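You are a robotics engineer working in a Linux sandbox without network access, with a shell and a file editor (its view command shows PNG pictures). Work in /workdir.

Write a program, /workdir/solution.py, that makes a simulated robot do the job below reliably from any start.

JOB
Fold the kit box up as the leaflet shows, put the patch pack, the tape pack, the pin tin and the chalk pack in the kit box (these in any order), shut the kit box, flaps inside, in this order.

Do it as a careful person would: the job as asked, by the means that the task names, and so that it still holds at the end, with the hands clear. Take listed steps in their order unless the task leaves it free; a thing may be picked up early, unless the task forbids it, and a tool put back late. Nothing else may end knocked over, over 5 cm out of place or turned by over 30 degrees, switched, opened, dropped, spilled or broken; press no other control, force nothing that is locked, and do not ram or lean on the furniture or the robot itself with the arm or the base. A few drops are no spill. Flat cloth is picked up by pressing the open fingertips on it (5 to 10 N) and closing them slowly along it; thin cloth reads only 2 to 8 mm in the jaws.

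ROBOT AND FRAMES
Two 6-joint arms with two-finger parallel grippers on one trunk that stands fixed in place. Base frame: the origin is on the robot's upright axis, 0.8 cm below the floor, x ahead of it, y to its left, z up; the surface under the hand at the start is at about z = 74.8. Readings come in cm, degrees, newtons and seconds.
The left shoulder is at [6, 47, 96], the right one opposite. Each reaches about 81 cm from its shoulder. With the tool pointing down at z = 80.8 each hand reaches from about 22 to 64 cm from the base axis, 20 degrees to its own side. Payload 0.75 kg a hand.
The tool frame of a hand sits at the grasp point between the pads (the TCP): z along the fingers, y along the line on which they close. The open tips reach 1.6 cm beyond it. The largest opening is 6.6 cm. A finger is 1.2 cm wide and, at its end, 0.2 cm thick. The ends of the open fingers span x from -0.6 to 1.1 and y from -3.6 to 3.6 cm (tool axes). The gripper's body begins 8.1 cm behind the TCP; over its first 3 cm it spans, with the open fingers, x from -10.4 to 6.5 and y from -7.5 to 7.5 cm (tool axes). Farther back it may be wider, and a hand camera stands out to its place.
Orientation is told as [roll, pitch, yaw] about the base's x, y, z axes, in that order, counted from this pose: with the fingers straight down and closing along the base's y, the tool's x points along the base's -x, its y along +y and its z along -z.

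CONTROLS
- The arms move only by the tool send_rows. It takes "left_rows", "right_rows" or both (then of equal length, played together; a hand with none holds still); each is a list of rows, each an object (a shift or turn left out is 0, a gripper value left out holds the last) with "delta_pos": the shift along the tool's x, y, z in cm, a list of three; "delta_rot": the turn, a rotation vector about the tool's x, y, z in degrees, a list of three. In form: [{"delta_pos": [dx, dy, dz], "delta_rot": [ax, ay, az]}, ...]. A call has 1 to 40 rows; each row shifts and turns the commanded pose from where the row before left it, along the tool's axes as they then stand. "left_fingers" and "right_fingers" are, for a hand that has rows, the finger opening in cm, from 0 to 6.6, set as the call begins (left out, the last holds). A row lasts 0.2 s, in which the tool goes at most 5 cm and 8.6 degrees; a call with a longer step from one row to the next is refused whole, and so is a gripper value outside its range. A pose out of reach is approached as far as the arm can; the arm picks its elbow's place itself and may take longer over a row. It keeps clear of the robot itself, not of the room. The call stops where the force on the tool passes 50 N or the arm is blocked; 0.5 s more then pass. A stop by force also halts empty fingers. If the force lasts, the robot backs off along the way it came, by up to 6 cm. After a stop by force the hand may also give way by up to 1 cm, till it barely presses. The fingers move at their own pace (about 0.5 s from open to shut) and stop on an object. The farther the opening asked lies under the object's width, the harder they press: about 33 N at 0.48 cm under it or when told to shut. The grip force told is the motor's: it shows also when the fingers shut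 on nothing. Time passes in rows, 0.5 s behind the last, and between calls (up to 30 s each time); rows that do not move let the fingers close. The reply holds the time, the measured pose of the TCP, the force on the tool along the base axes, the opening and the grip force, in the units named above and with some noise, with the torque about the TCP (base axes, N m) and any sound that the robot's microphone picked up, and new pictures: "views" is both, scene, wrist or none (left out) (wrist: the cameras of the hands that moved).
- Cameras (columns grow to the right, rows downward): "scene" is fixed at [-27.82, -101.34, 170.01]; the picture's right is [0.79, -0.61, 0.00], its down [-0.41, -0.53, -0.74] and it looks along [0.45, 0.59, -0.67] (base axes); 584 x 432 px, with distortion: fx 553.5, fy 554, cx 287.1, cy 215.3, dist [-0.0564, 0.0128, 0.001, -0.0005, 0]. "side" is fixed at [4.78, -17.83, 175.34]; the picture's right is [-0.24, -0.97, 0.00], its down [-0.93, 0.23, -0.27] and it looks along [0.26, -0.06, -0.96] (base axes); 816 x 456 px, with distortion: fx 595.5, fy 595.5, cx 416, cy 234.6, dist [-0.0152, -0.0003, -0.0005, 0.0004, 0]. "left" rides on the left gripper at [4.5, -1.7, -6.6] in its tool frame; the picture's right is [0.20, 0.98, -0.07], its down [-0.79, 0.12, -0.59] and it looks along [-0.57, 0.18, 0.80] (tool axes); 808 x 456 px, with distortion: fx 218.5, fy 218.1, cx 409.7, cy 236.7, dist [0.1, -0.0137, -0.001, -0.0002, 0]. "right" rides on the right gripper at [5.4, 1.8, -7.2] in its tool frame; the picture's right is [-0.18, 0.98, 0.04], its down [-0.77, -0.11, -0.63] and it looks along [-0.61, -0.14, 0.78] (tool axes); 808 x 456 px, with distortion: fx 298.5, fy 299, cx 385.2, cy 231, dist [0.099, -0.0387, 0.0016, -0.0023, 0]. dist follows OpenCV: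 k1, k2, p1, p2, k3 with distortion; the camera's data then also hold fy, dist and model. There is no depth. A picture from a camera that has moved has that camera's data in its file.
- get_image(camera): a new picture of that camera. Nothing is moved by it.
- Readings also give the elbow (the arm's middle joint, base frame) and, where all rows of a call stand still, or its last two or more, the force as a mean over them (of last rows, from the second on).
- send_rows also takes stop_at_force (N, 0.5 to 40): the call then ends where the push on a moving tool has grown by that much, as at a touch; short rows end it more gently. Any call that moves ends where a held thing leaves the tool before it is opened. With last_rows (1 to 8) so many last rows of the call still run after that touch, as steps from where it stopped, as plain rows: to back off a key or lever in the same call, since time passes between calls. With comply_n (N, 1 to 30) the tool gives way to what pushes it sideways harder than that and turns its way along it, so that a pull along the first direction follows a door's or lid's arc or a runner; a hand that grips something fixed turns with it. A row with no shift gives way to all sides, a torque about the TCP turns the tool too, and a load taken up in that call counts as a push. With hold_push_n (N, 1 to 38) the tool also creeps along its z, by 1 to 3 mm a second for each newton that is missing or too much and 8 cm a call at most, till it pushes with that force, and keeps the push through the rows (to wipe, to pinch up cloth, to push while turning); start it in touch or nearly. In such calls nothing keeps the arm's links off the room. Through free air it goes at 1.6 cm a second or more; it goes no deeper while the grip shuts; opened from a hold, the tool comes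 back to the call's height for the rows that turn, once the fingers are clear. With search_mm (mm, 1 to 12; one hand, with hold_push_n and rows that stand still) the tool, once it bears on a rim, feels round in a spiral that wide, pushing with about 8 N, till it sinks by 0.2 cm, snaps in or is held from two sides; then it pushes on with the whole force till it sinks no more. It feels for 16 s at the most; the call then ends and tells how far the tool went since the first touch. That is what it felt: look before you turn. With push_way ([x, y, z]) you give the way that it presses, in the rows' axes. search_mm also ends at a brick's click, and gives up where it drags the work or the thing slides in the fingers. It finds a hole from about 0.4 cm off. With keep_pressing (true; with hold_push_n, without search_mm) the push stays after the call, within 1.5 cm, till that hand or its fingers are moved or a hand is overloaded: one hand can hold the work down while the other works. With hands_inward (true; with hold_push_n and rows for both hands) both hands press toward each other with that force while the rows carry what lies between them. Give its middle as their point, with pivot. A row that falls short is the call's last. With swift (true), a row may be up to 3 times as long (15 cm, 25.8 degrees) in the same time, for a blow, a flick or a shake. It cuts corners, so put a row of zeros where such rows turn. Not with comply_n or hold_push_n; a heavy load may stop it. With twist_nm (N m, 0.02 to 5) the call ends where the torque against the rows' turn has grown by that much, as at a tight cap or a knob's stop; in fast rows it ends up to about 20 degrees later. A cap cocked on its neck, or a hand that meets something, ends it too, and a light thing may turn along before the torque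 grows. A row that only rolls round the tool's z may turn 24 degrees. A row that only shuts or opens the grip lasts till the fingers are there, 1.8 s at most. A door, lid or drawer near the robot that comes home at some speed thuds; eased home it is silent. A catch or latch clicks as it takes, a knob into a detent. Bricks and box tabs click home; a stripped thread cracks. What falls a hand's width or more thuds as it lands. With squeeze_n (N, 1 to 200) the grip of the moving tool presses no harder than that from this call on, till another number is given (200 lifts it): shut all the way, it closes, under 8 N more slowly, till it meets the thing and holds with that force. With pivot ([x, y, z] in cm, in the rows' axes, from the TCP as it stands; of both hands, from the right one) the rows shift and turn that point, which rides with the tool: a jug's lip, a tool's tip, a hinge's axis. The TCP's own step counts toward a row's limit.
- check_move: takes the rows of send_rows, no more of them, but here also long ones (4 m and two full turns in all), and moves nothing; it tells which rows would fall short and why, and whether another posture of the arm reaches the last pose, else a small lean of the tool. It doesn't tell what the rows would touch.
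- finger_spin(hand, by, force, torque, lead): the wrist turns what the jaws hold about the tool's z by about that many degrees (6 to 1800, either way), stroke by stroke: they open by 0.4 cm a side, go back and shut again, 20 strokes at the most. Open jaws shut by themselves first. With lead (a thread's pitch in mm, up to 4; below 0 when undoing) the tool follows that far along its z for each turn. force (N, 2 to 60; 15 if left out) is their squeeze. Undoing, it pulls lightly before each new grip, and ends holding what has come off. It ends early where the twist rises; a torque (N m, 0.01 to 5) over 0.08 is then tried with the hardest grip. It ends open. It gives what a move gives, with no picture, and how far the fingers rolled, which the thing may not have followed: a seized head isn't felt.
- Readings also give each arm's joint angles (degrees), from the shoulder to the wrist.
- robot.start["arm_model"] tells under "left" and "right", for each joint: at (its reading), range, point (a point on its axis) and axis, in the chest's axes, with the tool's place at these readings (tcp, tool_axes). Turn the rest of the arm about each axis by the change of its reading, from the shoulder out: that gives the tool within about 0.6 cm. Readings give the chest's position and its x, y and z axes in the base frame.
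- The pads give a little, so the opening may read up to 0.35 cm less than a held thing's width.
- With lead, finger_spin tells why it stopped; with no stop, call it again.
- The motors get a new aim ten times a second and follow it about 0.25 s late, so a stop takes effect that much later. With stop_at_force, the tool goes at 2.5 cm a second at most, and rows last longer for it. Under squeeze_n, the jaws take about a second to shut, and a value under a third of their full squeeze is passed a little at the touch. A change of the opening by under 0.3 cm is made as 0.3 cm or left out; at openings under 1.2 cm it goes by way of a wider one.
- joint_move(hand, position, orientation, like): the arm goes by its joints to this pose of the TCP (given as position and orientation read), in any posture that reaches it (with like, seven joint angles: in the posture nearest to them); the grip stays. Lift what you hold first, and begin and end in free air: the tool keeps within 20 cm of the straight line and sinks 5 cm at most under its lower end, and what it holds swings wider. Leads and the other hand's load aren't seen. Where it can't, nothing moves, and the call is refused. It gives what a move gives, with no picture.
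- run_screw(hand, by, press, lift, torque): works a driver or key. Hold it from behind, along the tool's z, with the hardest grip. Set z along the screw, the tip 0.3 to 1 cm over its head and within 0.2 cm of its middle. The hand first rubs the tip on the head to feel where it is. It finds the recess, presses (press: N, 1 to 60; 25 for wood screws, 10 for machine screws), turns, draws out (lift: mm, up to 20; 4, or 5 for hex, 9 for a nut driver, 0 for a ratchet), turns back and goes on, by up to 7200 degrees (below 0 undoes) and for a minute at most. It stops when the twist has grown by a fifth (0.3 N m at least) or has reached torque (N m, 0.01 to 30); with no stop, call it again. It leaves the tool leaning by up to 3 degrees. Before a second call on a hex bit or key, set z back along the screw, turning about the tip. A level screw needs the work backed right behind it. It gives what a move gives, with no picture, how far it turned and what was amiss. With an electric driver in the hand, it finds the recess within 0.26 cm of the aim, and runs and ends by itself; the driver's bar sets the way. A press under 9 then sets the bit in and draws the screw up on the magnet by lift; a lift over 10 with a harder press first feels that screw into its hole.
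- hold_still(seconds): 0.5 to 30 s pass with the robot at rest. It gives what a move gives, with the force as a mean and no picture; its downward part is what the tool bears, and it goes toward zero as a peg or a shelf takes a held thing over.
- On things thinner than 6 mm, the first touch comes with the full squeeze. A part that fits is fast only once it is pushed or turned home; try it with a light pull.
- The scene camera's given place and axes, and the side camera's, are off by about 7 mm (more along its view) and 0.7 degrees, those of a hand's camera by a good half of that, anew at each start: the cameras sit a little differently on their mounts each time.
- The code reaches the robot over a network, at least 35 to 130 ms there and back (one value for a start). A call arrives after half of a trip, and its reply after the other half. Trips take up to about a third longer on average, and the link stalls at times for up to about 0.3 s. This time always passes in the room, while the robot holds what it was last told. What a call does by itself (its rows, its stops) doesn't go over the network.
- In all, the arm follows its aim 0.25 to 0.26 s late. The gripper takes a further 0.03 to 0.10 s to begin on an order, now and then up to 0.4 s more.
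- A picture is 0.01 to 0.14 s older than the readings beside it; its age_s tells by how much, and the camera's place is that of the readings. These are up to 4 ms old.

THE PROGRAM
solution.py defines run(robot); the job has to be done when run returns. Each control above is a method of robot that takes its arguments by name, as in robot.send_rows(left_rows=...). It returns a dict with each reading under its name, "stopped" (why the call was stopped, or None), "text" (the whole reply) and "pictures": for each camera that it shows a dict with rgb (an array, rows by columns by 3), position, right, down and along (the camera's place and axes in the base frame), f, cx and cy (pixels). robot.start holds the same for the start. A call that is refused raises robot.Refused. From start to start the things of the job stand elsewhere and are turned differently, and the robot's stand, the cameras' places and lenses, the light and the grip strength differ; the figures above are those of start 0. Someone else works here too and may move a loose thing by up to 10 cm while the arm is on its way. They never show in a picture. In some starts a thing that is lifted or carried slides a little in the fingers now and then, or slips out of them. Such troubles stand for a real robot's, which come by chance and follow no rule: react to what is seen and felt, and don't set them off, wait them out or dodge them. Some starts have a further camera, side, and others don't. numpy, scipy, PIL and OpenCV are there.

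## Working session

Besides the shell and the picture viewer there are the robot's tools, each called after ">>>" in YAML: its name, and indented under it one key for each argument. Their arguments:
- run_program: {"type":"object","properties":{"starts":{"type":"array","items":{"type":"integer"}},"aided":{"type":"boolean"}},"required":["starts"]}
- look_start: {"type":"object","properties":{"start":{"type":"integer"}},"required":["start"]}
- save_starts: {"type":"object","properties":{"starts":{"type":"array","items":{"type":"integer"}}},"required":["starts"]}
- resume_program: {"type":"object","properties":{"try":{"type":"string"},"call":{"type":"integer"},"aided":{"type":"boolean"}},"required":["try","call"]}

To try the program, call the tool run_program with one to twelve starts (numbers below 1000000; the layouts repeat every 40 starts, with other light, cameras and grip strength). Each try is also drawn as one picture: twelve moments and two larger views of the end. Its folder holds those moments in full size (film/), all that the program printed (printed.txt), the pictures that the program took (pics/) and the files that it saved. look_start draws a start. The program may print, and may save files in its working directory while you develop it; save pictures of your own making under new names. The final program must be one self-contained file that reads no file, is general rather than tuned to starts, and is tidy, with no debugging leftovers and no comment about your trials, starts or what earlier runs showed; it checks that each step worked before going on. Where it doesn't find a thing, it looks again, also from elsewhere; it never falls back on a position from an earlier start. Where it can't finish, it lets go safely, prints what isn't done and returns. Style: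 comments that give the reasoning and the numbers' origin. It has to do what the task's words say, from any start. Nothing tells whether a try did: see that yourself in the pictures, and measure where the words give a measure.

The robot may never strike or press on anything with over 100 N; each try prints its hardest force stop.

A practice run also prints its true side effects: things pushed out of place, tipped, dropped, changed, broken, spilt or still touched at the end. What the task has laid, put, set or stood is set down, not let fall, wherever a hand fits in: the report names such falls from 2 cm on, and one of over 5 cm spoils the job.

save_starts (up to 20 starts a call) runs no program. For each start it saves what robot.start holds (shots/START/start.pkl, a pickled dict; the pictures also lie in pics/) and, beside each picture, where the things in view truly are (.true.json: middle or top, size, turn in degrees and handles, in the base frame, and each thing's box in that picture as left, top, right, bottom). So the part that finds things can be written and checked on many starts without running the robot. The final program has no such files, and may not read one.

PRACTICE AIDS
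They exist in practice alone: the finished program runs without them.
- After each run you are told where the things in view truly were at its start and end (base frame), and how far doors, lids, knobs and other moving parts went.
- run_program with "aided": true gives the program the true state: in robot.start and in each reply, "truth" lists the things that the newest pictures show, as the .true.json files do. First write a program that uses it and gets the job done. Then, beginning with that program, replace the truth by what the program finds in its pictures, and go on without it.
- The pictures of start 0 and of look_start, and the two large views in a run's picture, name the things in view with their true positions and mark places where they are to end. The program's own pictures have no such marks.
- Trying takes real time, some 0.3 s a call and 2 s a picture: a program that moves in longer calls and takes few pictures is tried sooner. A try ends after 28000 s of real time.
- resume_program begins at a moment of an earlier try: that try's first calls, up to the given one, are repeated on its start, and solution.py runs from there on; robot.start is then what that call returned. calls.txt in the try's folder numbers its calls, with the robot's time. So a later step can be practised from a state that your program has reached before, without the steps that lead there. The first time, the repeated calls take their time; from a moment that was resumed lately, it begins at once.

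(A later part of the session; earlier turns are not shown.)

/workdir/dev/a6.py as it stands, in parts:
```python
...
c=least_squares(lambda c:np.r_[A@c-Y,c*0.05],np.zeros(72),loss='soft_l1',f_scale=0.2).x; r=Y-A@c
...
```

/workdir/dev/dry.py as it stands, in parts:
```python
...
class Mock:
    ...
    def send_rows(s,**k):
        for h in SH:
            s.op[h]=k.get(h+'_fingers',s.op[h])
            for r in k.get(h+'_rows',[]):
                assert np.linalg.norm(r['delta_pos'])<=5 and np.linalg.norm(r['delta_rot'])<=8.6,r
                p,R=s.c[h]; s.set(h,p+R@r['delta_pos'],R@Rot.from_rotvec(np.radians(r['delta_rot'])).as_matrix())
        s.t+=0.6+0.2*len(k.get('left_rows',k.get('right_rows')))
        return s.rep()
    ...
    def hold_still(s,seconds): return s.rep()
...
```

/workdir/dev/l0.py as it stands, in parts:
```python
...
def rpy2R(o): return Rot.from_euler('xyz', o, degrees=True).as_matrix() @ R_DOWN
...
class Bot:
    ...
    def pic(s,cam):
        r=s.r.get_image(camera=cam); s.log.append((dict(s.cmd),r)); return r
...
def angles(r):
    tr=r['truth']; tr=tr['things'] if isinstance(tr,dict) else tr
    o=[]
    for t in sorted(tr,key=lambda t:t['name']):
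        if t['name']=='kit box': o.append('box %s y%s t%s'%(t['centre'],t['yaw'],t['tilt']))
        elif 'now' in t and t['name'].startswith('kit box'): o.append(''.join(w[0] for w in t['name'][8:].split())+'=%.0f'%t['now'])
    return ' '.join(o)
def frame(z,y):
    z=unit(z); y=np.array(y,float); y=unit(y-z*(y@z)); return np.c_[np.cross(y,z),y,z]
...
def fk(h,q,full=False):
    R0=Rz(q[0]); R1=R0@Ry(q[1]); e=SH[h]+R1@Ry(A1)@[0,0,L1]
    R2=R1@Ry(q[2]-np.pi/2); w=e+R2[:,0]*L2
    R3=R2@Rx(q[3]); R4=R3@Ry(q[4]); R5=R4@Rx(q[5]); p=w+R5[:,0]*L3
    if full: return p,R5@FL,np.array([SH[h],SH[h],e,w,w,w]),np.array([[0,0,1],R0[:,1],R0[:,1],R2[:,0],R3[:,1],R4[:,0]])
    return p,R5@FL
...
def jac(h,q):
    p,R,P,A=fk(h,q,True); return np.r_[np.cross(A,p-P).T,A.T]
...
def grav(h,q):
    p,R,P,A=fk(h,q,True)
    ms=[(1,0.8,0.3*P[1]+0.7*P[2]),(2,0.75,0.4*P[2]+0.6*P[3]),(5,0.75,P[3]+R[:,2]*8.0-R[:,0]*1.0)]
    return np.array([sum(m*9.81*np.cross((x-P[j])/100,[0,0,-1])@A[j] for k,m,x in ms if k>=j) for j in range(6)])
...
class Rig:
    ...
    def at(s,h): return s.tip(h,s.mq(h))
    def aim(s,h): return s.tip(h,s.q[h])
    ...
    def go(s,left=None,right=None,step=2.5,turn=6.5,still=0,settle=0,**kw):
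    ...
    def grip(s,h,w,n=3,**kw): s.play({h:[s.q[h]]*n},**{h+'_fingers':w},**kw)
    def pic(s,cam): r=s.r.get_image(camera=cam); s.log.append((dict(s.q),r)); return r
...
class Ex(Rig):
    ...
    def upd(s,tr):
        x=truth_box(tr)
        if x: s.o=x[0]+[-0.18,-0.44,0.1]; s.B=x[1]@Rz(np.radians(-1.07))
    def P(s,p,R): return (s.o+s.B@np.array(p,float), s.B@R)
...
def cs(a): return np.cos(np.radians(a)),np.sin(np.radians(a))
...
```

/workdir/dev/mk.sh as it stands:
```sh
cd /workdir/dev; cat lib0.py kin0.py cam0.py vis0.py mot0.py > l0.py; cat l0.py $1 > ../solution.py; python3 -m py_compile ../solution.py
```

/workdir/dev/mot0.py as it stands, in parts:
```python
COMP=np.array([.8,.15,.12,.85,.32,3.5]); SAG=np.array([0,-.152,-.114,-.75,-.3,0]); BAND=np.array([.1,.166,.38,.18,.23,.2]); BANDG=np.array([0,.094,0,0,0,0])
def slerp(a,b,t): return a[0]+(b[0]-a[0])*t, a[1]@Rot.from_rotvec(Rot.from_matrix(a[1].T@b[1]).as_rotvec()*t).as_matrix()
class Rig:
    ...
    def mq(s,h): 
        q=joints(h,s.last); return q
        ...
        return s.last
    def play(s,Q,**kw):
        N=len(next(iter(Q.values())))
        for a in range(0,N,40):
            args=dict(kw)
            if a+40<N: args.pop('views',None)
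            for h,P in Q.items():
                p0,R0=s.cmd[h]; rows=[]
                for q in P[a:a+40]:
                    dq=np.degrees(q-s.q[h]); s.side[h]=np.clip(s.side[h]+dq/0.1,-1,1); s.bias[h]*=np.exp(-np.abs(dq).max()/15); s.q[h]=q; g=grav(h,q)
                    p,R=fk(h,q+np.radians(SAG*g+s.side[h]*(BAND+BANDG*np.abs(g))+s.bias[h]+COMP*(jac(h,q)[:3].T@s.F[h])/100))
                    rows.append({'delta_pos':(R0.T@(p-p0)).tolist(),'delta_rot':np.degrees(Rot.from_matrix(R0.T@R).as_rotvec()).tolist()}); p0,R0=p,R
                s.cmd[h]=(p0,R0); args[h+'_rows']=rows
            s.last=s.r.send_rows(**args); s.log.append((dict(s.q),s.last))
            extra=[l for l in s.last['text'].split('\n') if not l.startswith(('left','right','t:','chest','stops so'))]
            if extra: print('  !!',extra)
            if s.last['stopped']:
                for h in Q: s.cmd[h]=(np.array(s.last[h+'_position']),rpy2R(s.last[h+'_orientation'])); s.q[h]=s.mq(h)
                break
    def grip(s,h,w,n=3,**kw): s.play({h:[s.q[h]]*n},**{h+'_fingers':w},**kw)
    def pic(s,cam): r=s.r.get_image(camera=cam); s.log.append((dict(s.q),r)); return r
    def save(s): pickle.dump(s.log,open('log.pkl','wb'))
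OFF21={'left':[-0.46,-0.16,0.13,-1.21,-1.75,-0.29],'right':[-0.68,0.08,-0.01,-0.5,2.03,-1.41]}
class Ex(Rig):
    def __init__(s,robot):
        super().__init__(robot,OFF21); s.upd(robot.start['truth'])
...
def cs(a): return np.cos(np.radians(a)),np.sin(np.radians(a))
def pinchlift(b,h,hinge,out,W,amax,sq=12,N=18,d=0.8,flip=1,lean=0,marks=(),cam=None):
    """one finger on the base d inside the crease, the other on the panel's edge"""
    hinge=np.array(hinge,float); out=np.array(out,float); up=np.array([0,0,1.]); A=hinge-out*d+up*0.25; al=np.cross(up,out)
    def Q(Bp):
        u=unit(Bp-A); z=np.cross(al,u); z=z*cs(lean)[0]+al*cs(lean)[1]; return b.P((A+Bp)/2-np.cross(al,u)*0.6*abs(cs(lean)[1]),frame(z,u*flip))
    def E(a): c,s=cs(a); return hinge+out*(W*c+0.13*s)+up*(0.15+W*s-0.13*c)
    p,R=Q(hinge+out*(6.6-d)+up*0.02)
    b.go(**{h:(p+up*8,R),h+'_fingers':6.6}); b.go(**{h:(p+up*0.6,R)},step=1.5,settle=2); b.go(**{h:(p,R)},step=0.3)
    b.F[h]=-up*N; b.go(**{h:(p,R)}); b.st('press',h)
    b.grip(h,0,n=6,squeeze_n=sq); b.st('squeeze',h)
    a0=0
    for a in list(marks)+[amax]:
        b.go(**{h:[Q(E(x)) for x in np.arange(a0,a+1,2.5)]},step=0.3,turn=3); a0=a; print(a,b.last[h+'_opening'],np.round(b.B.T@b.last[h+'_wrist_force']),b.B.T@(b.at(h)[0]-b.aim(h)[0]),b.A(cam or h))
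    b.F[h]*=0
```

>>> run_program:
  starts: [21]
  aided: true

```text
start 21: the program ran to its end; ended at 111 s after 78 calls; force stops 0; side effects: kit box is still touched; kit box left side is still touched; picture: runs/015_start21/film.png
truly, at the start (base frame, cm): kit box middle [38.5, -10.6, 73.6], turned 170.0 degrees; patch pack middle [35.7, 28.8, 74.5], turned 119.0 degrees; kit box inside top [38.5, -10.7, 73.7], turned 170.0 degrees; tape pack middle [48.7, 17.7, 74.3], turned -111.0 degrees; pin tin middle [60.0, 18.8, 74.4], turned 78.0 degrees; chalk pack middle [56.2, 28.8, 74.4], turned -41.0 degrees; kit box right side middle [27.4, -8.5, 73.6], turned to -0.0 degrees (shut 90.0, open 0.0); kit box front wall middle [40.5, 0.1, 73.6], turned to -0.0 degrees (shut 90.0, open 0.0); kit box right front ear middle [29.4, 2.0, 73.6], turned to -0.0 degrees (shut 90.0, open 0.0); kit box wall top middle [41.0, 3.0, 73.6], turned to -0.0 degrees (shut 90.0, open 0.0); kit box inner wall middle [41.6, 5.9, 73.6], turned to -0.0 degrees (shut 90.0, open 0.0); kit box back wall middle [36.6, -21.2, 73.6], turned to -0.0 degrees (shut 90.0, open 0.0); kit box right back ear middle [25.5, -19.1, 73.6], turned to 0.0 degrees (shut 90.0, open 0.0); kit box left side middle [49.7, -12.6, 73.6], turned to -0.0 degrees (shut 90.0, open 0.0); side wall middle [50.2, 37.9, 79.5], turned -90.0 degrees; kit box left front ear middle [51.6, -2.0, 73.6], turned to -0.0 degrees (shut 90.0, open 0.0)
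truly, at the end (base frame, cm): kit box middle [23.5, -7.0, 73.5], turned 172.0 degrees; patch pack middle [35.7, 28.8, 74.5], turned 119.0 degrees; kit box inside top [23.4, -7.2, 73.7], turned 172.0 degrees; tape pack middle [48.7, 17.7, 74.3], turned -111.0 degrees; pin tin middle [60.0, 18.8, 74.4], turned 78.0 degrees; chalk pack middle [56.2, 28.8, 74.4], turned -41.0 degrees; kit box left side middle [31.3, -8.2, 79.8], turned to 65.6 degrees (shut 90.0, open 0.0); kit box left back ear middle [30.0, -18.8, 79.4], turned to -0.4 degrees (shut 90.0, open 0.0); kit box left front ear middle [32.6, 2.5, 80.2], turned to -0.6 degrees (shut 90.0, open 0.0); kit box back wall middle [22.2, -17.7, 73.1], turned to -0.0 degrees (shut 90.0, open 0.0); kit box front wall middle [24.8, 3.7, 74.0], turned to 0.1 degrees (shut 90.0, open 0.0); kit box wall top middle [25.1, 6.7, 74.1], turned to -0.0 degrees (shut 90.0, open 0.0); kit box left lid wing middle [30.1, -29.6, 77.0], turned to 0.1 degrees (shut 90.0, open 0.0); kit box inner wall middle [25.5, 9.6, 74.2], turned to -0.0 degrees (shut 90.0, open 0.0); kit box right side middle [13.3, -5.6, 68.9], turned to 0.3 degrees (shut 90.0, open 0.0); kit box lid middle [20.9, -28.0, 72.7], turned to 0.0 degrees (shut 90.0, open 0.0)
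truly, parts that move: kit box right side turns from 90 (shut) to 0 (open) degrees: -0 at the start, -0 to 0.4 on the way, 0.3 at the end; kit box front wall turns from 90 (shut) to 0 (open) degrees: -0 at the start, -0 to 0.5 on the way, 0.1 at the end; kit box right front ear turns from 90 (shut) to 0 (open) degrees: -0 at the start, -0 to -0 on the way, -0 at the end; kit box wall top turns from 90 (shut) to 0 (open) degrees: -0 at the start, -0.2 to -0 on the way, -0 at the end; kit box inner wall turns from 90 (shut) to 0 (open) degrees: -0 at the start, -0.1 to -0 on the way, -0 at the end; kit box back wall turns from 90 (shut) to 0 (open) degrees: -0 at the start, -1.7 to 0.2 on the way, -0 at the end; kit box right back ear turns from 90 (shut) to 0 (open) degrees: 0 at the start, 0 to 0.4 on the way, 0.3 at the end; kit box left side turns from 90 (shut) to 0 (open) degrees: -0 at the start, -0 to 134.6 on the way, 65.6 at the end
press 6.59 0.1 [ 0.  1. 21.] -23 [-0.13 -0.12 -0.19] 
squeeze 6.29 8.9 [-1. -2. 24.] -23 [-0.3  -0.11 -0.23] 
shift 6.27 8.7 [6. 6. 7.] -23 [ 0.02 -0.11 -0.09] box [38.6, -10.6, 73.6] y170.0 t0
10 6.17 8.5 [ 6.  6. 14.] -35 [-0.04 -0.18 -0.15] box [38.5, -10.6, 73.6] y169.0 t0 ls=14
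20 6.06 9.5 [ 6.  6. 20.] -43 [ 0.   -0.19 -0.1 ] box [38.5, -10.6, 73.6] y169.0 t0 ls=26
30 5.95 8.1 [ 4.  5. 24.] -46 [-0.05 -0.15 -0.12] box [38.5, -10.6, 73.6] y169.0 t0 ls=38
40 5.79 7.8 [ 1.  1. 32.] -47 [-0.14 -0.16 -0.17] box [38.5, -10.6, 73.6] y169.0 t0 ls=50
50 5.59 9.1 [ 1.  1. 29.] -42 [-0.13 -0.11 -0.08] box [38.5, -10.6, 73.6] y169.0 t0 ls=61
rel 6.59 0.2 [ 2.  4. -3.] 0 [-0.03 -0.2  -0.04] box [36.0, -10.2, 79.6] y169.0 t4 bw=-2 ls=27 l=-1
res 27.0
press 6.59 0.0 [-1.  0.  1.] -34 [-0.9  -1.28 -2.81] 
squeeze 0.0 0.0 [1. 1. 1.] -34 [-0.9  -1.28 -2.81] 
shift 0.0 0.0 [ 4.  5. -3.] -34 [-0.89 -1.24 -2.48] box [36.1, -10.2, 73.6] y169.0 t0 ls=26
10 0.0 0.0 [ 2.  5. -3.] -53 [-1.68 -2.11 -4.03] box [36.1, -10.2, 73.6] y169.0 t0 ls=26
rel 6.59 0.0 [ 0. -0. -3.] 0 [ 0.04 -0.05  0.04] box [36.1, -10.2, 73.6] y169.0 t0 ls=26
res 25.6
pinch 1.04 32.4 [ 4. -1. 11.] 0 [1.7  0.06 2.07] box [35.5, -9.9, 73.6] y169.0 t0 ls=57
rel 4.05 0.2 [ 0. -0. -3.] 0 [-0.08 -0.15 -0.01] box [35.0, -9.8, 73.6] y169.0 t0 ls=29
pinch 1.01 33.1 [ 5.  1. 13.] 0 [1.54 0.1  2.01] box [34.5, -9.5, 73.6] y169.0 t0 ls=60
15 0.95 33.1 [-1. -4. 19.] 0 [1.09 0.49 2.5 ] box [34.7, -9.2, 73.6] y169.0 t0 ls=76
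rel 3.95 0.1 [ 2.  4. -2.] 0 [ 0.09 -0.05 -0.01] box [32.2, -9.0, 73.6] y168.0 t0 ls=34
pinch 0.53 32.9 [-1. -3. 17.] 0 [0.85 0.46 2.22] box [32.1, -8.5, 73.6] y169.0 t0 ls=75
30 0.19 33.1 [-5. -4. 23.] 0 [-0.3   1.3   1.98] box [33.4, -7.7, 73.6] y168.0 t0 ls=121
rel 3.97 0.0 [ 2.  4. -2.] 0 [-0.09 -0.05  0.04] box [29.1, -7.5, 73.6] y170.0 t0 lfe=-1 ls=59
pinch 0.17 33.2 [ 3.  5. -1.] 0 [0.14 0.01 0.19] box [29.3, -7.4, 73.6] y169.0 t0 lfe=-1 ls=90
45 0.17 33.0 [-0.  1.  3.] 0 [-0.11  0.05  0.15] box [29.2, -7.4, 73.6] y169.0 t0 lfe=-1 ls=135
rel 3.97 0.0 [ 1.  4. -4.] 0 [-0.09 -0.01  0.08] box [23.8, -7.0, 73.6] y174.0 t17 lfe=-1 ls=67
wait 3.97 0.0 [ 1.  4. -4.] 0 [-0.09 -0.01  0.08] box [23.5, -7.0, 73.5] y172.0 t25 lfe=-1 ls=66
```

```bash
cd /workdir/dev
cat > e13.py <<'EOF'
def run(robot):
    b=Ex(robot); P=b.P; st=b.st; A_=b.A; h='right'; up=np.array([0,0,1.])
    def rep(tag,pic=True): print(tag,b.last[h+'_opening'],b.last[h+'_gripper_force'],np.round(b.B.T@b.last[h+'_wrist_force']),b.B.T@b.last[h+'_moment'],b.B.T@(b.at(h)[0]-b.aim(h)[0]),A_('side') if pic else '')
    hinge=np.array([8.65,-2,0]); out=np.array([1.,0,0]); al=np.cross(up,out); W=5.3
    def U(a): return out*cs(a)[0]+up*cs(a)[1]
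    def Rr(phi): return frame(np.cross(al,U(phi)),-U(phi))
    def Q(d,phi,w,z=0.25): return P(hinge-out*d+up*z+U(phi)*w/2,Rr(phi))
    def reg(N): b.F[h][2]=max(-50,b.F[h][2]-0.7*(N-b.last[h+'_wrist_force'][2]))
    def ang():
        r=b.pic('side'); z=b.o[2]; b.upd(r['truth']); b.o[2]=z
        for t in r['truth']:
            if t['name']=='kit box left side': return t['now']
    d=0.9; N=25
    p,R=Q(d,-2,6.6); b.go(right=(p+up*8,R),right_fingers=6.6); b.go(right=(p+up*0.6,R),settle=2); b.go(right=(p,R),step=0.3)
    b.F[h]=-up*N*0.7; b.go(right=(p,R)); reg(N); b.go(right=(p,R))
    b.grip(h,0,n=6,squeeze_n=10); rep('squeeze',0)
    b.go(right=Q(d+0.15,-2,b.last[h+'_opening']),still=2)
    for f in range(10,51,10):
        reg(N); b.go(right=[Q(d+0.15,x,b.last[h+'_opening']) for x in np.arange(f-7.5,f+1,2.5)]); rep(f,f==50)
    robot.hold_still(seconds=30); rep('held')
    b.F[h]*=0.4; b.go(right=Q(d,50,6.6),right_fingers=6.6,still=3); rep('open')
    b.go(right=[Q(d,x,6.6) for x in range(45,-1,-5)]); rep('back'); b.F[h]*=0; b.go(right=Q(d,0,6.6,0.5)); rep('free')
    a=ang(); hB=W*cs(a)[1]+0.15-0.5
    def E(a,w): return P(hinge+up*0.15+U(a)*W-up*hB-out*w/2,Rr(0))
    def G(a,s=W): return P(hinge+up*0.15+U(a)*(s-hB),Rr(a-90))
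    for x in (40,55,70,90):
        w=hB/np.tan(np.radians(x))+0.2; b.go(right=E(x,w),right_fingers=w if x<90 else 0,squeeze_n=30,still=1); rep('close %d'%x)
    def cycle(top,wait,back):
        b.go(right=[G(x) for x in range(90,top+1,5)]); rep(top)
        if wait: robot.hold_still(seconds=wait); rep('held')
        b.go(right=[G(x) for x in range(top,89,-5)]); rep('at90')
        b.grip(h,3.5); rep('rel'); a=ang()
        b.go(right=G(90),right_fingers=0,still=4); rep('again'); ang()
    cycle(135,0,70); cycle(135,30,70)
    b.go(right=[G(x) for x in range(90,146,5)]); rep(145)
    def Bt(a,phi,w): return P(hinge+up*0.15+U(a)*(W-hB)+U(a-90)*0.15-U(phi)*w/2,Rr(phi))
    b.go(right=Bt(145,45,1.0),right_fingers=1.0); b.go(right=Bt(145,25,2.0),right_fingers=2.0); b.go(right=Bt(145,0,3.0),right_fingers=3.0); rep('B')
    b.go(right=Bt(150,-15,3.0))
    for x in (160,170,180): b.go(right=Bt(x,-15,3.0)); rep(x)
    b.F[h]=-up*15; b.go(right=Bt(180,-15,3.0)); rep('press'); b.F[h]*=0
    b.go(right=[Bt(x,-15+(180-x)/6,5.0) for x in range(170,79,-10)],right_fingers=5); rep('back')
    p,R=b.aim(h); b.go(right=(p+up*7,R)); rep('up')
    robot.hold_still(seconds=30); rep('wait')
EOF
sh mk.sh e13.py; python3 dry.py 21
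```

```text
Traceback (most recent call last):
  File "/workdir/dev/dry.py", line 32, in <module>
    with contextlib.redirect_stdout(io.StringIO()): f(m)
                                                    ~^^^
  File "../solution.py", line 227, in run
    b.F[h]*=0.4; b.go(right=Q(d,50,6.6),right_fingers=6.6,still=3); rep('open')
                 ~~~~^^^^^^^^^^^^^^^^^^^^^^^^^^^^^^^^^^^^^^^^^^^^^
  File "../solution.py", line 151, in go
    s.play({h:q[1:]+q[-1:]*still for h,q in Q.items()},**kw)
    ~~~~~~^^^^^^^^^^^^^^^^^^^^^^^^^^^^^^^^^^^^^^^^^^^^^^^^^^
  File "../solution.py", line 171, in play
    s.last=s.r.send_rows(**args); s.log.append((dict(s.q),s.last))
           ~~~~~~~~~~~~~^^^^^^^^
  File "/workdir/dev/dry.py", line 25, in send_rows
    assert np.linalg.norm(r['delta_pos'])<=5 and np.linalg.norm(r['delta_rot'])<=8.6,r
           ^^^^^^^^^^^^^^^^^^^^^^^^^^^^^^^^^^^^^^^^^^^^^^^^^^^^^^^^^^^^^^^^^^^^^^^^^
AssertionError: {'delta_pos': [-2.521925723283007, -5.5401619001857, -2.1551491546981767], 'delta_rot': [3.1058818280098905, -3.9817815179197162, 2.2492227743139876]}
```

>>> run_program:
  starts: [21]
  aided: true

```text
start 21: the program crashed; ended at 55 s after 18 calls; force stops 0; side effects: kit box is still touched; kit box left side is still touched; picture: runs/016_start21/film.png
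truly, at the start (base frame, cm): kit box middle [38.5, -10.6, 73.6], turned 170.0 degrees; patch pack middle [35.7, 28.8, 74.5], turned 119.0 degrees; kit box inside top [38.5, -10.7, 73.7], turned 170.0 degrees; tape pack middle [48.7, 17.7, 74.3], turned -111.0 degrees; pin tin middle [60.0, 18.8, 74.4], turned 78.0 degrees; chalk pack middle [56.2, 28.8, 74.4], turned -41.0 degrees; kit box right side middle [27.4, -8.5, 73.6], turned to -0.0 degrees (shut 90.0, open 0.0); kit box front wall middle [40.5, 0.1, 73.6], turned to -0.0 degrees (shut 90.0, open 0.0); kit box right front ear middle [29.4, 2.0, 73.6], turned to -0.0 degrees (shut 90.0, open 0.0); kit box wall top middle [41.0, 3.0, 73.6], turned to -0.0 degrees (shut 90.0, open 0.0); kit box inner wall middle [41.6, 5.9, 73.6], turned to -0.0 degrees (shut 90.0, open 0.0); kit box back wall middle [36.6, -21.2, 73.6], turned to -0.0 degrees (shut 90.0, open 0.0); kit box right back ear middle [25.5, -19.1, 73.6], turned to 0.0 degrees (shut 90.0, open 0.0); kit box left side middle [49.7, -12.6, 73.6], turned to -0.0 degrees (shut 90.0, open 0.0); side wall middle [50.2, 37.9, 79.5], turned -90.0 degrees; kit box left front ear middle [51.6, -2.0, 73.6], turned to -0.0 degrees (shut 90.0, open 0.0)
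truly, at the end (base frame, cm): kit box middle [38.4, -10.6, 73.6], turned 169.0 degrees; patch pack middle [35.7, 28.8, 74.5], turned 119.0 degrees; kit box inside top [38.4, -10.8, 73.7], turned 169.0 degrees; tape pack middle [48.7, 17.7, 74.3], turned -111.0 degrees; pin tin middle [60.0, 18.8, 74.4], turned 78.0 degrees; chalk pack middle [56.2, 28.8, 74.4], turned -41.0 degrees; kit box left side middle [48.2, -12.5, 75.9], turned to 61.1 degrees (shut 90.0, open 0.0); kit box left back ear middle [46.2, -23.0, 75.9], turned to 0.0 degrees (shut 90.0, open 0.0); kit box back wall middle [36.4, -21.2, 73.6], turned to 0.0 degrees (shut 90.0, open 0.0); kit box left front ear middle [50.2, -1.9, 75.9], turned to 0.0 degrees (shut 90.0, open 0.0); kit box front wall middle [40.5, 0.0, 73.6], turned to 0.0 degrees (shut 90.0, open 0.0); kit box wall top middle [41.0, 3.0, 73.6], turned to -0.0 degrees (shut 90.0, open 0.0); kit box left lid wing middle [44.5, -33.6, 73.6], turned to 0.0 degrees (shut 90.0, open 0.0); kit box right side middle [27.3, -8.5, 73.6], turned to 0.0 degrees (shut 90.0, open 0.0); kit box inner wall middle [41.6, 5.9, 73.6], turned to -0.0 degrees (shut 90.0, open 0.0); kit box lid middle [34.5, -31.3, 73.6], turned to -0.0 degrees (shut 90.0, open 0.0)
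truly, parts that move: kit box right side turns from 90 (shut) to 0 (open) degrees: -0 at the start, -0 to -0 on the way, 0 at the end; kit box front wall turns from 90 (shut) to 0 (open) degrees: -0 at the start, -0 to -0 on the way, 0 at the end; kit box right front ear turns from 90 (shut) to 0 (open) degrees: -0 at the start, -0 to -0 on the way, -0 at the end; kit box wall top turns from 90 (shut) to 0 (open) degrees: -0 at the start, -0 to -0 on the way, -0 at the end; kit box inner wall turns from 90 (shut) to 0 (open) degrees: -0 at the start, -0 to -0 on the way, -0 at the end; kit box back wall turns from 90 (shut) to 0 (open) degrees: -0 at the start, -0 to -0 on the way, 0 at the end; kit box right back ear turns from 90 (shut) to 0 (open) degrees: 0 at the start, 0 to 0 on the way, 0 at the end; kit box left side turns from 90 (shut) to 0 (open) degrees: -0 at the start, -0 to 61.1 on the way, 61.1 at the end
squeeze 6.29 8.9 [-1. -2. 24.] [-0.03  0.83  0.04] [-0.3  -0.11 -0.23] 
10 6.17 8.2 [ 5.  6. 15.] [0.01 0.69 0.04] [-0.06 -0.15 -0.14] 
20 6.06 9.3 [ 4.  4. 20.] [-0.07  0.59  0.05] [-0.03 -0.18 -0.09] 
30 5.95 8.1 [ 4.  5. 24.] [-0.24  0.52  0.04] [-0.02 -0.14 -0.07] 
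40 5.79 7.6 [ 2.  2. 31.] [-0.03  0.46  0.09] [-0.06 -0.16 -0.1 ] 
50 5.59 8.3 [ 1.  2. 29.] [-0.16  0.22 -0.06] [-0.09 -0.13 -0.08] box [38.5, -10.6, 73.6] y169.0 t0 ls=61
held 5.59 8.3 [ 1.  2. 29.] [-0.16  0.22 -0.06] [-0.09 -0.13 -0.08] box [38.4, -10.6, 73.6] y169.0 t0 ls=61
Traceback (most recent call last):
  File "solution.py", line 227, in run
    b.F[h]*=0.4; b.go(right=Q(d,50,6.6),right_fingers=6.6,still=3); rep('open')
                 ~~~~^^^^^^^^^^^^^^^^^^^^^^^^^^^^^^^^^^^^^^^^^^^^^
  File "solution.py", line 151, in go
    s.play({h:q[1:]+q[-1:]*still for h,q in Q.items()},**kw)
    ~~~~~~^^^^^^^^^^^^^^^^^^^^^^^^^^^^^^^^^^^^^^^^^^^^^^^^^^
  File "solution.py", line 171, in play
    s.last=s.r.send_rows(**args); s.log.append((dict(s.q),s.last))
           ~~~~~~~~~~~~~^^^^^^^^
Refused: row 1 steps farther than a row can; nothing moved
```

```bash
cd /workdir/dev; python3 - <<'EOF'
s=open('mot0.py').read()
a=s.index("    def play(s,Q,**kw):"); b=s.index("    def grip(")
s=s[:a]+'''    def play(s,Q,**kw):
        C={h:[s.cmd[h]] for h in Q}
        for k in range(len(next(iter(Q.values())))):
            G={}
            for h in Q:
                q=Q[h][k]; dq=np.degrees(q-s.q[h]); s.side[h]=np.clip(s.side[h]+dq/0.1,-1,1); s.bias[h]*=np.exp(-np.abs(dq).max()/15); s.q[h]=q; g=grav(h,q)
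                G[h]=(C[h][-1],fk(h,q+np.radians(SAG*g+s.side[h]*(BAND+BANDG*np.abs(g))+s.bias[h]+COMP*(jac(h,q)[:3].T@s.F[h])/100)))
            n=max(1,*[int(np.ceil(max(np.linalg.norm(b[0]-a[0])/3.5,np.degrees(Rot.from_matrix(a[1].T@b[1]).magnitude())/8.3))) for a,b in G.values()])
            for h,(a,b) in G.items(): C[h]+=[slerp(a,b,(i+1)/n) for i in range(n)]
        rows={h:[{'delta_pos':(a[1].T@(b[0]-a[0])).tolist(),'delta_rot':np.degrees(Rot.from_matrix(a[1].T@b[1]).as_rotvec()).tolist()} for a,b in zip(c,c[1:])] for h,c in C.items()}
        N=len(next(iter(rows.values())))
        for h in Q: s.cmd[h]=C[h][-1]
        for a in range(0,N,40):
            args=dict(kw)
            if a+40<N: args.pop('views',None)
            for h in Q: args[h+'_rows']=rows[h][a:a+40]
            s.last=s.r.send_rows(**args); s.log.append((dict(s.q),s.last))
            extra=[l for l in s.last['text'].split('\\n') if not l.startswith(('left','right','t:','chest','stops so'))]
            if extra: print('  !!',extra)
            if s.last['stopped']:
                for h in Q: s.cmd[h]=(np.array(s.last[h+'_position']),rpy2R(s.last[h+'_orientation'])); s.q[h]=s.mq(h)
                break
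'''+s[b:]
open('mot0.py','w').write(s)
EOF
sh mk.sh e13.py; python3 dry.py 21
```

```text
dry ok 77 calls 60 s
```

>>> run_program:
  starts: [21]
  aided: true

```text
start 21: the program ran to its end; ended at 159 s after 75 calls; force stops 1, the hardest at 50 N; side effects: none; picture: runs/017_start21/film.png
truly, at the start (base frame, cm): kit box middle [38.5, -10.6, 73.6], turned 170.0 degrees; patch pack middle [35.7, 28.8, 74.5], turned 119.0 degrees; kit box inside top [38.5, -10.7, 73.7], turned 170.0 degrees; tape pack middle [48.7, 17.7, 74.3], turned -111.0 degrees; pin tin middle [60.0, 18.8, 74.4], turned 78.0 degrees; chalk pack middle [56.2, 28.8, 74.4], turned -41.0 degrees; kit box right side middle [27.4, -8.5, 73.6], turned to -0.0 degrees (shut 90.0, open 0.0); kit box front wall middle [40.5, 0.1, 73.6], turned to -0.0 degrees (shut 90.0, open 0.0); kit box right front ear middle [29.4, 2.0, 73.6], turned to -0.0 degrees (shut 90.0, open 0.0); kit box wall top middle [41.0, 3.0, 73.6], turned to -0.0 degrees (shut 90.0, open 0.0); kit box inner wall middle [41.6, 5.9, 73.6], turned to -0.0 degrees (shut 90.0, open 0.0); kit box back wall middle [36.6, -21.2, 73.6], turned to -0.0 degrees (shut 90.0, open 0.0); kit box right back ear middle [25.5, -19.1, 73.6], turned to 0.0 degrees (shut 90.0, open 0.0); kit box left side middle [49.7, -12.6, 73.6], turned to -0.0 degrees (shut 90.0, open 0.0); side wall middle [50.2, 37.9, 79.5], turned -90.0 degrees; kit box left front ear middle [51.6, -2.0, 73.6], turned to -0.0 degrees (shut 90.0, open 0.0)
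truly, at the end (base frame, cm): kit box middle [37.7, -8.9, 73.6], turned 169.0 degrees; patch pack middle [35.7, 28.8, 74.5], turned 119.0 degrees; kit box inside top [37.7, -9.1, 73.8], turned 169.0 degrees; tape pack middle [48.7, 17.7, 74.3], turned -111.0 degrees; pin tin middle [60.0, 18.8, 74.4], turned 78.0 degrees; chalk pack middle [56.2, 28.8, 74.4], turned -41.0 degrees; kit box left side middle [46.6, -10.5, 76.2], turned to 81.4 degrees (shut 90.0, open 0.0); kit box left back ear middle [44.7, -21.1, 76.2], turned to -0.9 degrees (shut 90.0, open 0.0); kit box left front ear middle [48.6, 0.0, 76.2], turned to -1.0 degrees (shut 90.0, open 0.0); kit box back wall middle [35.8, -19.5, 73.6], turned to 0.0 degrees (shut 90.0, open 0.0); kit box front wall middle [39.7, 1.8, 73.6], turned to -0.0 degrees (shut 90.0, open 0.0); kit box wall top middle [40.3, 4.7, 73.6], turned to 0.1 degrees (shut 90.0, open 0.0); kit box left lid wing middle [43.9, -31.9, 73.6], turned to 0.0 degrees (shut 90.0, open 0.0); leaflet middle [70.9, -11.2, 86.7], turned -92.0 degrees; kit box right side middle [26.6, -6.8, 73.6], turned to 1.0 degrees (shut 90.0, open 0.0); kit box inner wall middle [40.8, 7.6, 73.6], turned to 0.1 degrees (shut 90.0, open 0.0)
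truly, parts that move: kit box right side turns from 90 (shut) to 0 (open) degrees: -0 at the start, -0 to 1.3 on the way, 1 at the end; kit box front wall turns from 90 (shut) to 0 (open) degrees: -0 at the start, -0 to 0.3 on the way, -0 at the end; kit box right front ear turns from 90 (shut) to 0 (open) degrees: -0 at the start, -0 to -0 on the way, -0 at the end; kit box wall top turns from 90 (shut) to 0 (open) degrees: -0 at the start, -0 to 0.1 on the way, 0.1 at the end; kit box inner wall turns from 90 (shut) to 0 (open) degrees: -0 at the start, -0 to 0.1 on the way, 0.1 at the end; kit box back wall turns from 90 (shut) to 0 (open) degrees: -0 at the start, -0.2 to 0.4 on the way, 0 at the end; kit box right back ear turns from 90 (shut) to 0 (open) degrees: 0 at the start, 0 to 0.5 on the way, 0.5 at the end; kit box left side turns from 90 (shut) to 0 (open) degrees: -0 at the start, -0 to 139.5 on the way, 81.4 at the end
in row 2 (right hand): the force on the tool passed its limit at 50 N (the readings are from after the stop); the commanded pose is now the measured one']
close 70 1.35 9.6 [-1. -0.  2.] [-0.13  0.27  0.  ] [0. 0. 0.] box [38.7, -10.6, 73.6] y169.0 t0 ls=60
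close 90 0.42 7.8 [ 5.  5. -2.] [-0.13  0.23  0.  ] [0.41 0.42 0.88] box [38.4, -10.1, 74.1] y170.0 t2 ls=79 rs=1
135 0.42 8.0 [1. 0. 2.] [ 0.02  0.23 -0.06] [0.34 0.36 0.75] box [38.7, -10.2, 73.8] y169.0 t1 ls=125 rs=1
at90 0.34 5.0 [-4. -5.  1.] [ 0.   -0.02  0.01] [0.32 0.27 0.61] box [38.6, -10.3, 73.9] y169.0 t2 ls=84 rs=1
rel 3.53 0.0 [-2. -2.  0.] [-0.   -0.04  0.  ] [0.36 0.38 0.75] box [38.6, -10.3, 73.6] y170.0 t0 ls=67 rs=1
again 0.19 33.4 [-5. -5.  5.] [0.21 0.06 0.08] [0.18 0.62 1.08] box [38.8, -9.9, 73.6] y170.0 t0 ls=89 rs=1
135 0.19 32.8 [0. 1. 2.] [0.06 0.23 0.02] [0.29 0.43 0.77] box [40.1, -9.7, 73.6] y168.0 t0 ls=135 rs=1
held 0.19 32.8 [0. 1. 2.] [0.06 0.23 0.02] [0.29 0.43 0.77] box [40.1, -9.8, 73.6] y168.0 t0 lbe=-1 lfe=-1 ls=135 rs=1
at90 0.17 32.4 [-3. -4.  4.] [ 0.2  -0.14 -0.05] [0.82 0.4  1.19] box [39.8, -9.7, 73.6] y169.0 t0 lbe=-1 lfe=-1 ls=91 rs=1
rel 3.48 0.0 [-1. -0.  2.] [-0.06  0.03  0.02] [0.64 0.44 1.05] box [39.8, -9.7, 73.6] y169.0 t0 lbe=-1 lfe=-1 ls=80 rs=1
again 0.19 33.2 [-5. -5.  3.] [0.12 0.02 0.04] [0.11 0.62 0.98] box [40.0, -9.3, 73.6] y169.0 t0 lbe=-1 lfe=-1 ls=90 rs=1
145 0.25 33.0 [-0.  0.  4.] [0.07 0.45 0.18] [0.4  0.49 0.98] box [41.2, -9.2, 73.7] y168.0 t1 lbe=-5 lfe=-5 ls=140 rs=1
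B 2.98 0.5 [-1. -4.  4.] [ 0.05 -0.15  0.04] [0.76 0.46 1.16] box [40.1, -8.9, 73.6] y168.0 t0 lbe=-1 lfe=-1 ls=118 rs=1
160 2.94 0.0 [ 1. -0.  7.] [-0.15 -0.03  0.07] [0.7  0.54 1.26] box [40.1, -8.9, 73.6] y168.0 t0 lbe=-1 lfe=-1 ls=129 rs=1
170 2.94 0.1 [ 0. -1.  8.] [-0.18  0.02  0.02] [0.7  0.51 1.34] box [40.1, -8.9, 73.6] y168.0 t0 lbe=-1 lfe=-1 ls=135 rs=1
180 2.91 0.0 [-0. -2. 11.] [-0.18  0.    0.  ] [0.85 0.59 1.7 ] box [40.1, -8.9, 73.6] y168.0 t0 lbe=-1 lfe=-1 ls=136 rs=1
press 2.89 0.0 [-0. -1. 21.] [-0.26 -0.09  0.01] [0.82 0.54 1.56] box [40.1, -8.9, 73.6] y168.0 t0 lbe=-4 lfe=-3 ls=138 rs=1
back 4.98 0.0 [ 4.  6. -2.] [-0.06  0.08 -0.01] [0.37 0.34 0.91] box [37.7, -8.9, 73.6] y169.0 t0 lbe=-1 lfe=-1 ls=81 rs=1
up 4.98 0.1 [ 0.  1. -2.] [ 0.07 -0.09  0.05] [0.34 0.17 0.84] box [37.7, -8.9, 73.6] y169.0 t0 lbe=-1 lfe=-1 ls=81 rs=1
wait 4.98 0.1 [ 0.  1. -2.] [ 0.07 -0.09  0.05] [0.34 0.17 0.84] box [37.7, -8.9, 73.6] y169.0 t0 lbe=-1 lfe=-1 ls=81 rs=1
```

```bash
cd /workdir; head -20 runs/017_start21/printed.txt | cut -c1-260
```

```text
squeeze 6.25 9.5 [ 1. -0. 23.] [-0.17  0.94  0.03] [-0.18 -0.13 -0.19] 
10 6.14 8.1 [ 6.  5. 15.] [-0.11  0.7   0.01] [-0.   -0.3  -0.12] 
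20 6.04 9.6 [ 4.  2. 21.] [-0.09  0.52  0.14] [-0.01 -0.25 -0.11] 
30 5.93 7.6 [ 3.  3. 22.] [-0.24  0.55  0.  ] [ 0.03 -0.25 -0.13] 
40 5.76 7.9 [ 2.  1. 30.] [-0.07  0.46  0.15] [-0.07 -0.22 -0.15] 
50 5.57 8.5 [ 2.  1. 31.] [-0.01  0.23  0.05] [-0.12 -0.18 -0.08] box [38.5, -10.6, 73.6] y169.0 t0 ls=61
held 5.57 8.5 [ 2.  1. 31.] [-0.01  0.23  0.05] [-0.12 -0.18 -0.08] box [38.4, -10.6, 73.6] y169.0 t0 ls=61
open 6.46 0.0 [-2. -2. 10.] [-0.37  0.02 -0.18] [-0.25 -0.2  -0.02] box [38.4, -10.6, 73.6] y169.0 t0 ls=33
back 6.59 0.8 [-4. -6. 18.] [-0.05  0.56  0.21] [-0.13 -0.19 -0.16] box [38.4, -10.6, 73.6] y170.0 t0 ls=33
free 6.55 0.0 [-0.  0. -3.] [ 0.05 -0.09  0.03] [-0.11 -0.12  0.01] box [38.5, -10.6, 73.6] y170.0 t0 ls=33
close 40 3.29 0.4 [ 0.  1. -3.] [ 0.08 -0.09 -0.02] [-0.06 -0.03  0.08] box [38.5, -10.6, 73.7] y170.0 t1 ls=36
close 55 2.05 2.7 [ 5.  5. -3.] [ 0.11  0.1  -0.02] [ 0.   -0.11  0.02] box [38.4, -10.6, 73.7] y170.0 t1 ls=50
  !! ['stopped in row 2 (right hand): the force on the tool passed its limit at 50 N (the readings are from after the stop); the commanded pose is now the measured one']
close 70 1.35 9.6 [-1. -0.  2.] [-0.13  0.27  0.  ] [0. 0. 0.] box [38.7, -10.6, 73.6] y169.0 t0 ls=60
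close 90 0.42 7.8 [ 5.  5. -2.] [-0.13  0.23  0.  ] [0.41 0.42 0.88] box [38.4, -10.1, 74.1] y170.0 t2 ls=79 rs=1
135 0.42 8.0 [1. 0. 2.] [ 0.02  0.23 -0.06] [0.34 0.36 0.75] box [38.7, -10.2, 73.8] y169.0 t1 ls=125 rs=1
at90 0.34 5.0 [-4. -5.  1.] [ 0.   -0.02  0.01] [0.32 0.27 0.61] box [38.6, -10.3, 73.9] y169.0 t2 ls=84 rs=1
rel 3.53 0.0 [-2. -2.  0.] [-0.   -0.04  0.  ] [0.36 0.38 0.75] box [38.6, -10.3, 73.6] y170.0 t0 ls=67 rs=1
again 0.19 33.4 [-5. -5.  5.] [0.21 0.06 0.08] [0.18 0.62 1.08] box [38.8, -9.9, 73.6] y170.0 t0 ls=89 rs=1
135 0.19 32.8 [0. 1. 2.] [0.06 0.23 0.02] [0.29 0.43 0.77] box [40.1, -9.7, 73.6] y168.0 t0 ls=135 rs=1
```

View /workdir/runs/017_start21/film.png

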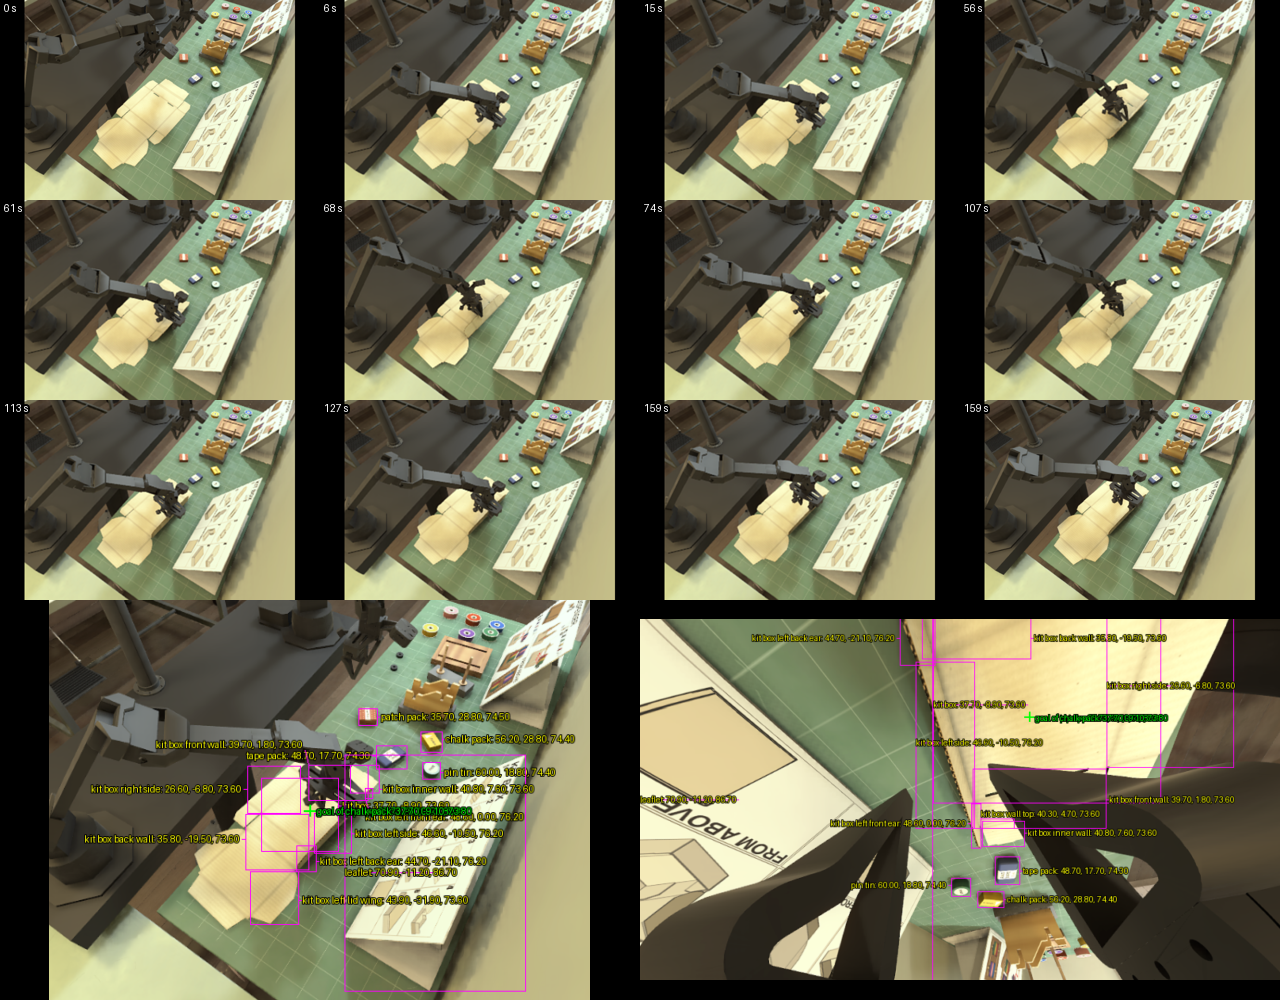

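```bash
cd /workdir/dev
python3 - <<'EOF'
s=open('mot0.py').read()
a=s.index("def pinchlift(")
s=s[:a]+'''UP=np.array([0,0,1.])
class Fx(Ex):
    h='right'
    def rep(b,tag,pic=True):
        h=b.h; print(tag,b.last[h+'_opening'],b.last[h+'_gripper_force'],np.round(b.B.T@b.last[h+'_wrist_force']),b.B.T@(b.at(h)[0]-b.aim(h)[0]),b.A('side' if pic is True else pic) if pic else '')
    def see(b,cam='side'):
        r=b.pic(cam); z=b.o[2]; b.upd(r['truth']); b.o[2]=z; print('  see',' '.join(w for w in angles(r).split() if not w.endswith(('=0','=-0'))))
    def reg(b,N): h=b.h; b.F[h][2]=np.clip(b.F[h][2]-0.7*(N-b.last[h+'_wrist_force'][2]),-2*N,0)
    def mv(b,g,w=None,**kw):
        if w is not None: kw[b.h+'_fingers']=float(w)
        b.go(**{b.h:g},**kw)
    def wait(b,T):
        while T>0: b.last=b.r.hold_still(seconds=min(T,30)); T-=30
    def anchor(b,pose,w,N,above=8):
        p,R=pose; b.mv((p+UP*above,R),w); b.mv((p+UP*0.6,R),settle=2); b.mv(pose,step=0.3); b.F[b.h]=-UP*N*0.7; b.mv(pose); b.reg(N); b.mv(pose)
    def raise_(b,hinge,out,W,flip=-1,d=0.9,N=25):
        h=b.h; hinge=np.array(hinge,float); out=np.array(out,float); al=np.cross(UP,out)
        def U(a): return out*cs(a)[0]+UP*cs(a)[1]
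        def Rr(phi): return frame(np.cross(al,U(phi)),flip*U(phi))
        def Q(d,phi,w,z=0.25): return b.P(hinge-out*d+UP*z+U(phi)*w/2,Rr(phi))
        w0=min(6.6,W+d+0.4)
        b.anchor(Q(d,-2,w0),w0,N); b.grip(h,0,n=6,squeeze_n=10); b.rep('squeeze',0)
        b.mv(Q(d+0.15,-2,b.last[h+'_opening']),still=2)
        for f in range(10,51,10):
            b.reg(N); b.mv([Q(d+0.15,x,b.last[h+'_opening']) for x in np.arange(f-7.5,f+1,2.5)])
        b.rep('lifted',0); b.wait(3)
        b.F[h]*=0.4; b.mv(Q(d,50,w0),w0,still=2); b.mv([Q(d,x,w0) for x in range(45,-1,-5)]); b.F[h]*=0; b.mv(Q(d,0,w0,0.5))
        hB=W*cs(26)[1]-0.35
        def E(a,w): return b.P(hinge+UP*0.15+U(a)*W-UP*hB-out*w/2,Rr(0))
        def G(a): return b.P(hinge+UP*0.15+U(a)*(W-hB),Rr(a-90))
        for x in (30,40,50,62,90):
            w=hB/np.tan(np.radians(x))+0.2; b.mv(E(x,w),w if x<90 else 0,squeeze_n=15,step=5)
        b.grip(h,0,squeeze_n=200); b.rep('gripped',0)
        return G
    def ear(b,sx,sy,flip,T=30,top=135):
        h=b.h; H=np.array([8.65*sx,7.81*sy,0])
        def D(a): c,s=cs(a); return np.array([-s*sx,c*sy,0])
        A=H+D(top)*3+D(top+90)*0.15+UP*0.28
        def Q(a,w,z=0,t=6):
            u=D(a-90)*cs(t)[0]+UP*cs(t)[1]; return b.P(A+u*w/2+UP*z,frame(D(a-90)*cs(t)[1]-UP*cs(t)[0],flip*u))
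        b.anchor(Q(45,6.6),6.6,15); b.rep('ear anchor')
        for a,w in ((75,6.0),(100,4.5),(115,3.0),(top-8,1.5),(top,0.5)):
            b.reg(15); b.mv(Q(a,w),w); b.rep('ear %d'%a,a in (100,top))
        b.wait(T); b.F[h]*=0; b.mv(Q(top,0.5,0.3)); b.mv(Q(top-20,5,0.3),5); b.mv(Q(top-20,5,8)); b.see()
'''
open('mot0.py','w').write(s)
EOF
cat > e14.py <<'EOF'
def run(robot):
    b=Fx(robot); h='right'; t0=time.time()
    G=b.raise_([8.65,-2,0],[1,0,0],5.3)
    for T in (10,50,120,240):
        b.mv([G(x) for x in range(90,137,5)],0); b.rep('over'); t=time.time(); b.wait(T); print('held',T,'real',time.time()-t)
        b.mv([G(x) for x in range(135,84,-5)]); b.grip(h,5); b.see(); b.mv(G(90))
        if T<240: b.grip(h,0)
    p,R=b.aim(h); b.mv((p+UP*6,R))
    b.ear(1,1,-1); b.ear(1,-1,-1)
    print('real',time.time()-t0)
EOF
sh mk.sh e14.py; python3 dry.py 21
```

```text
dry ok 109 calls 102 s
```

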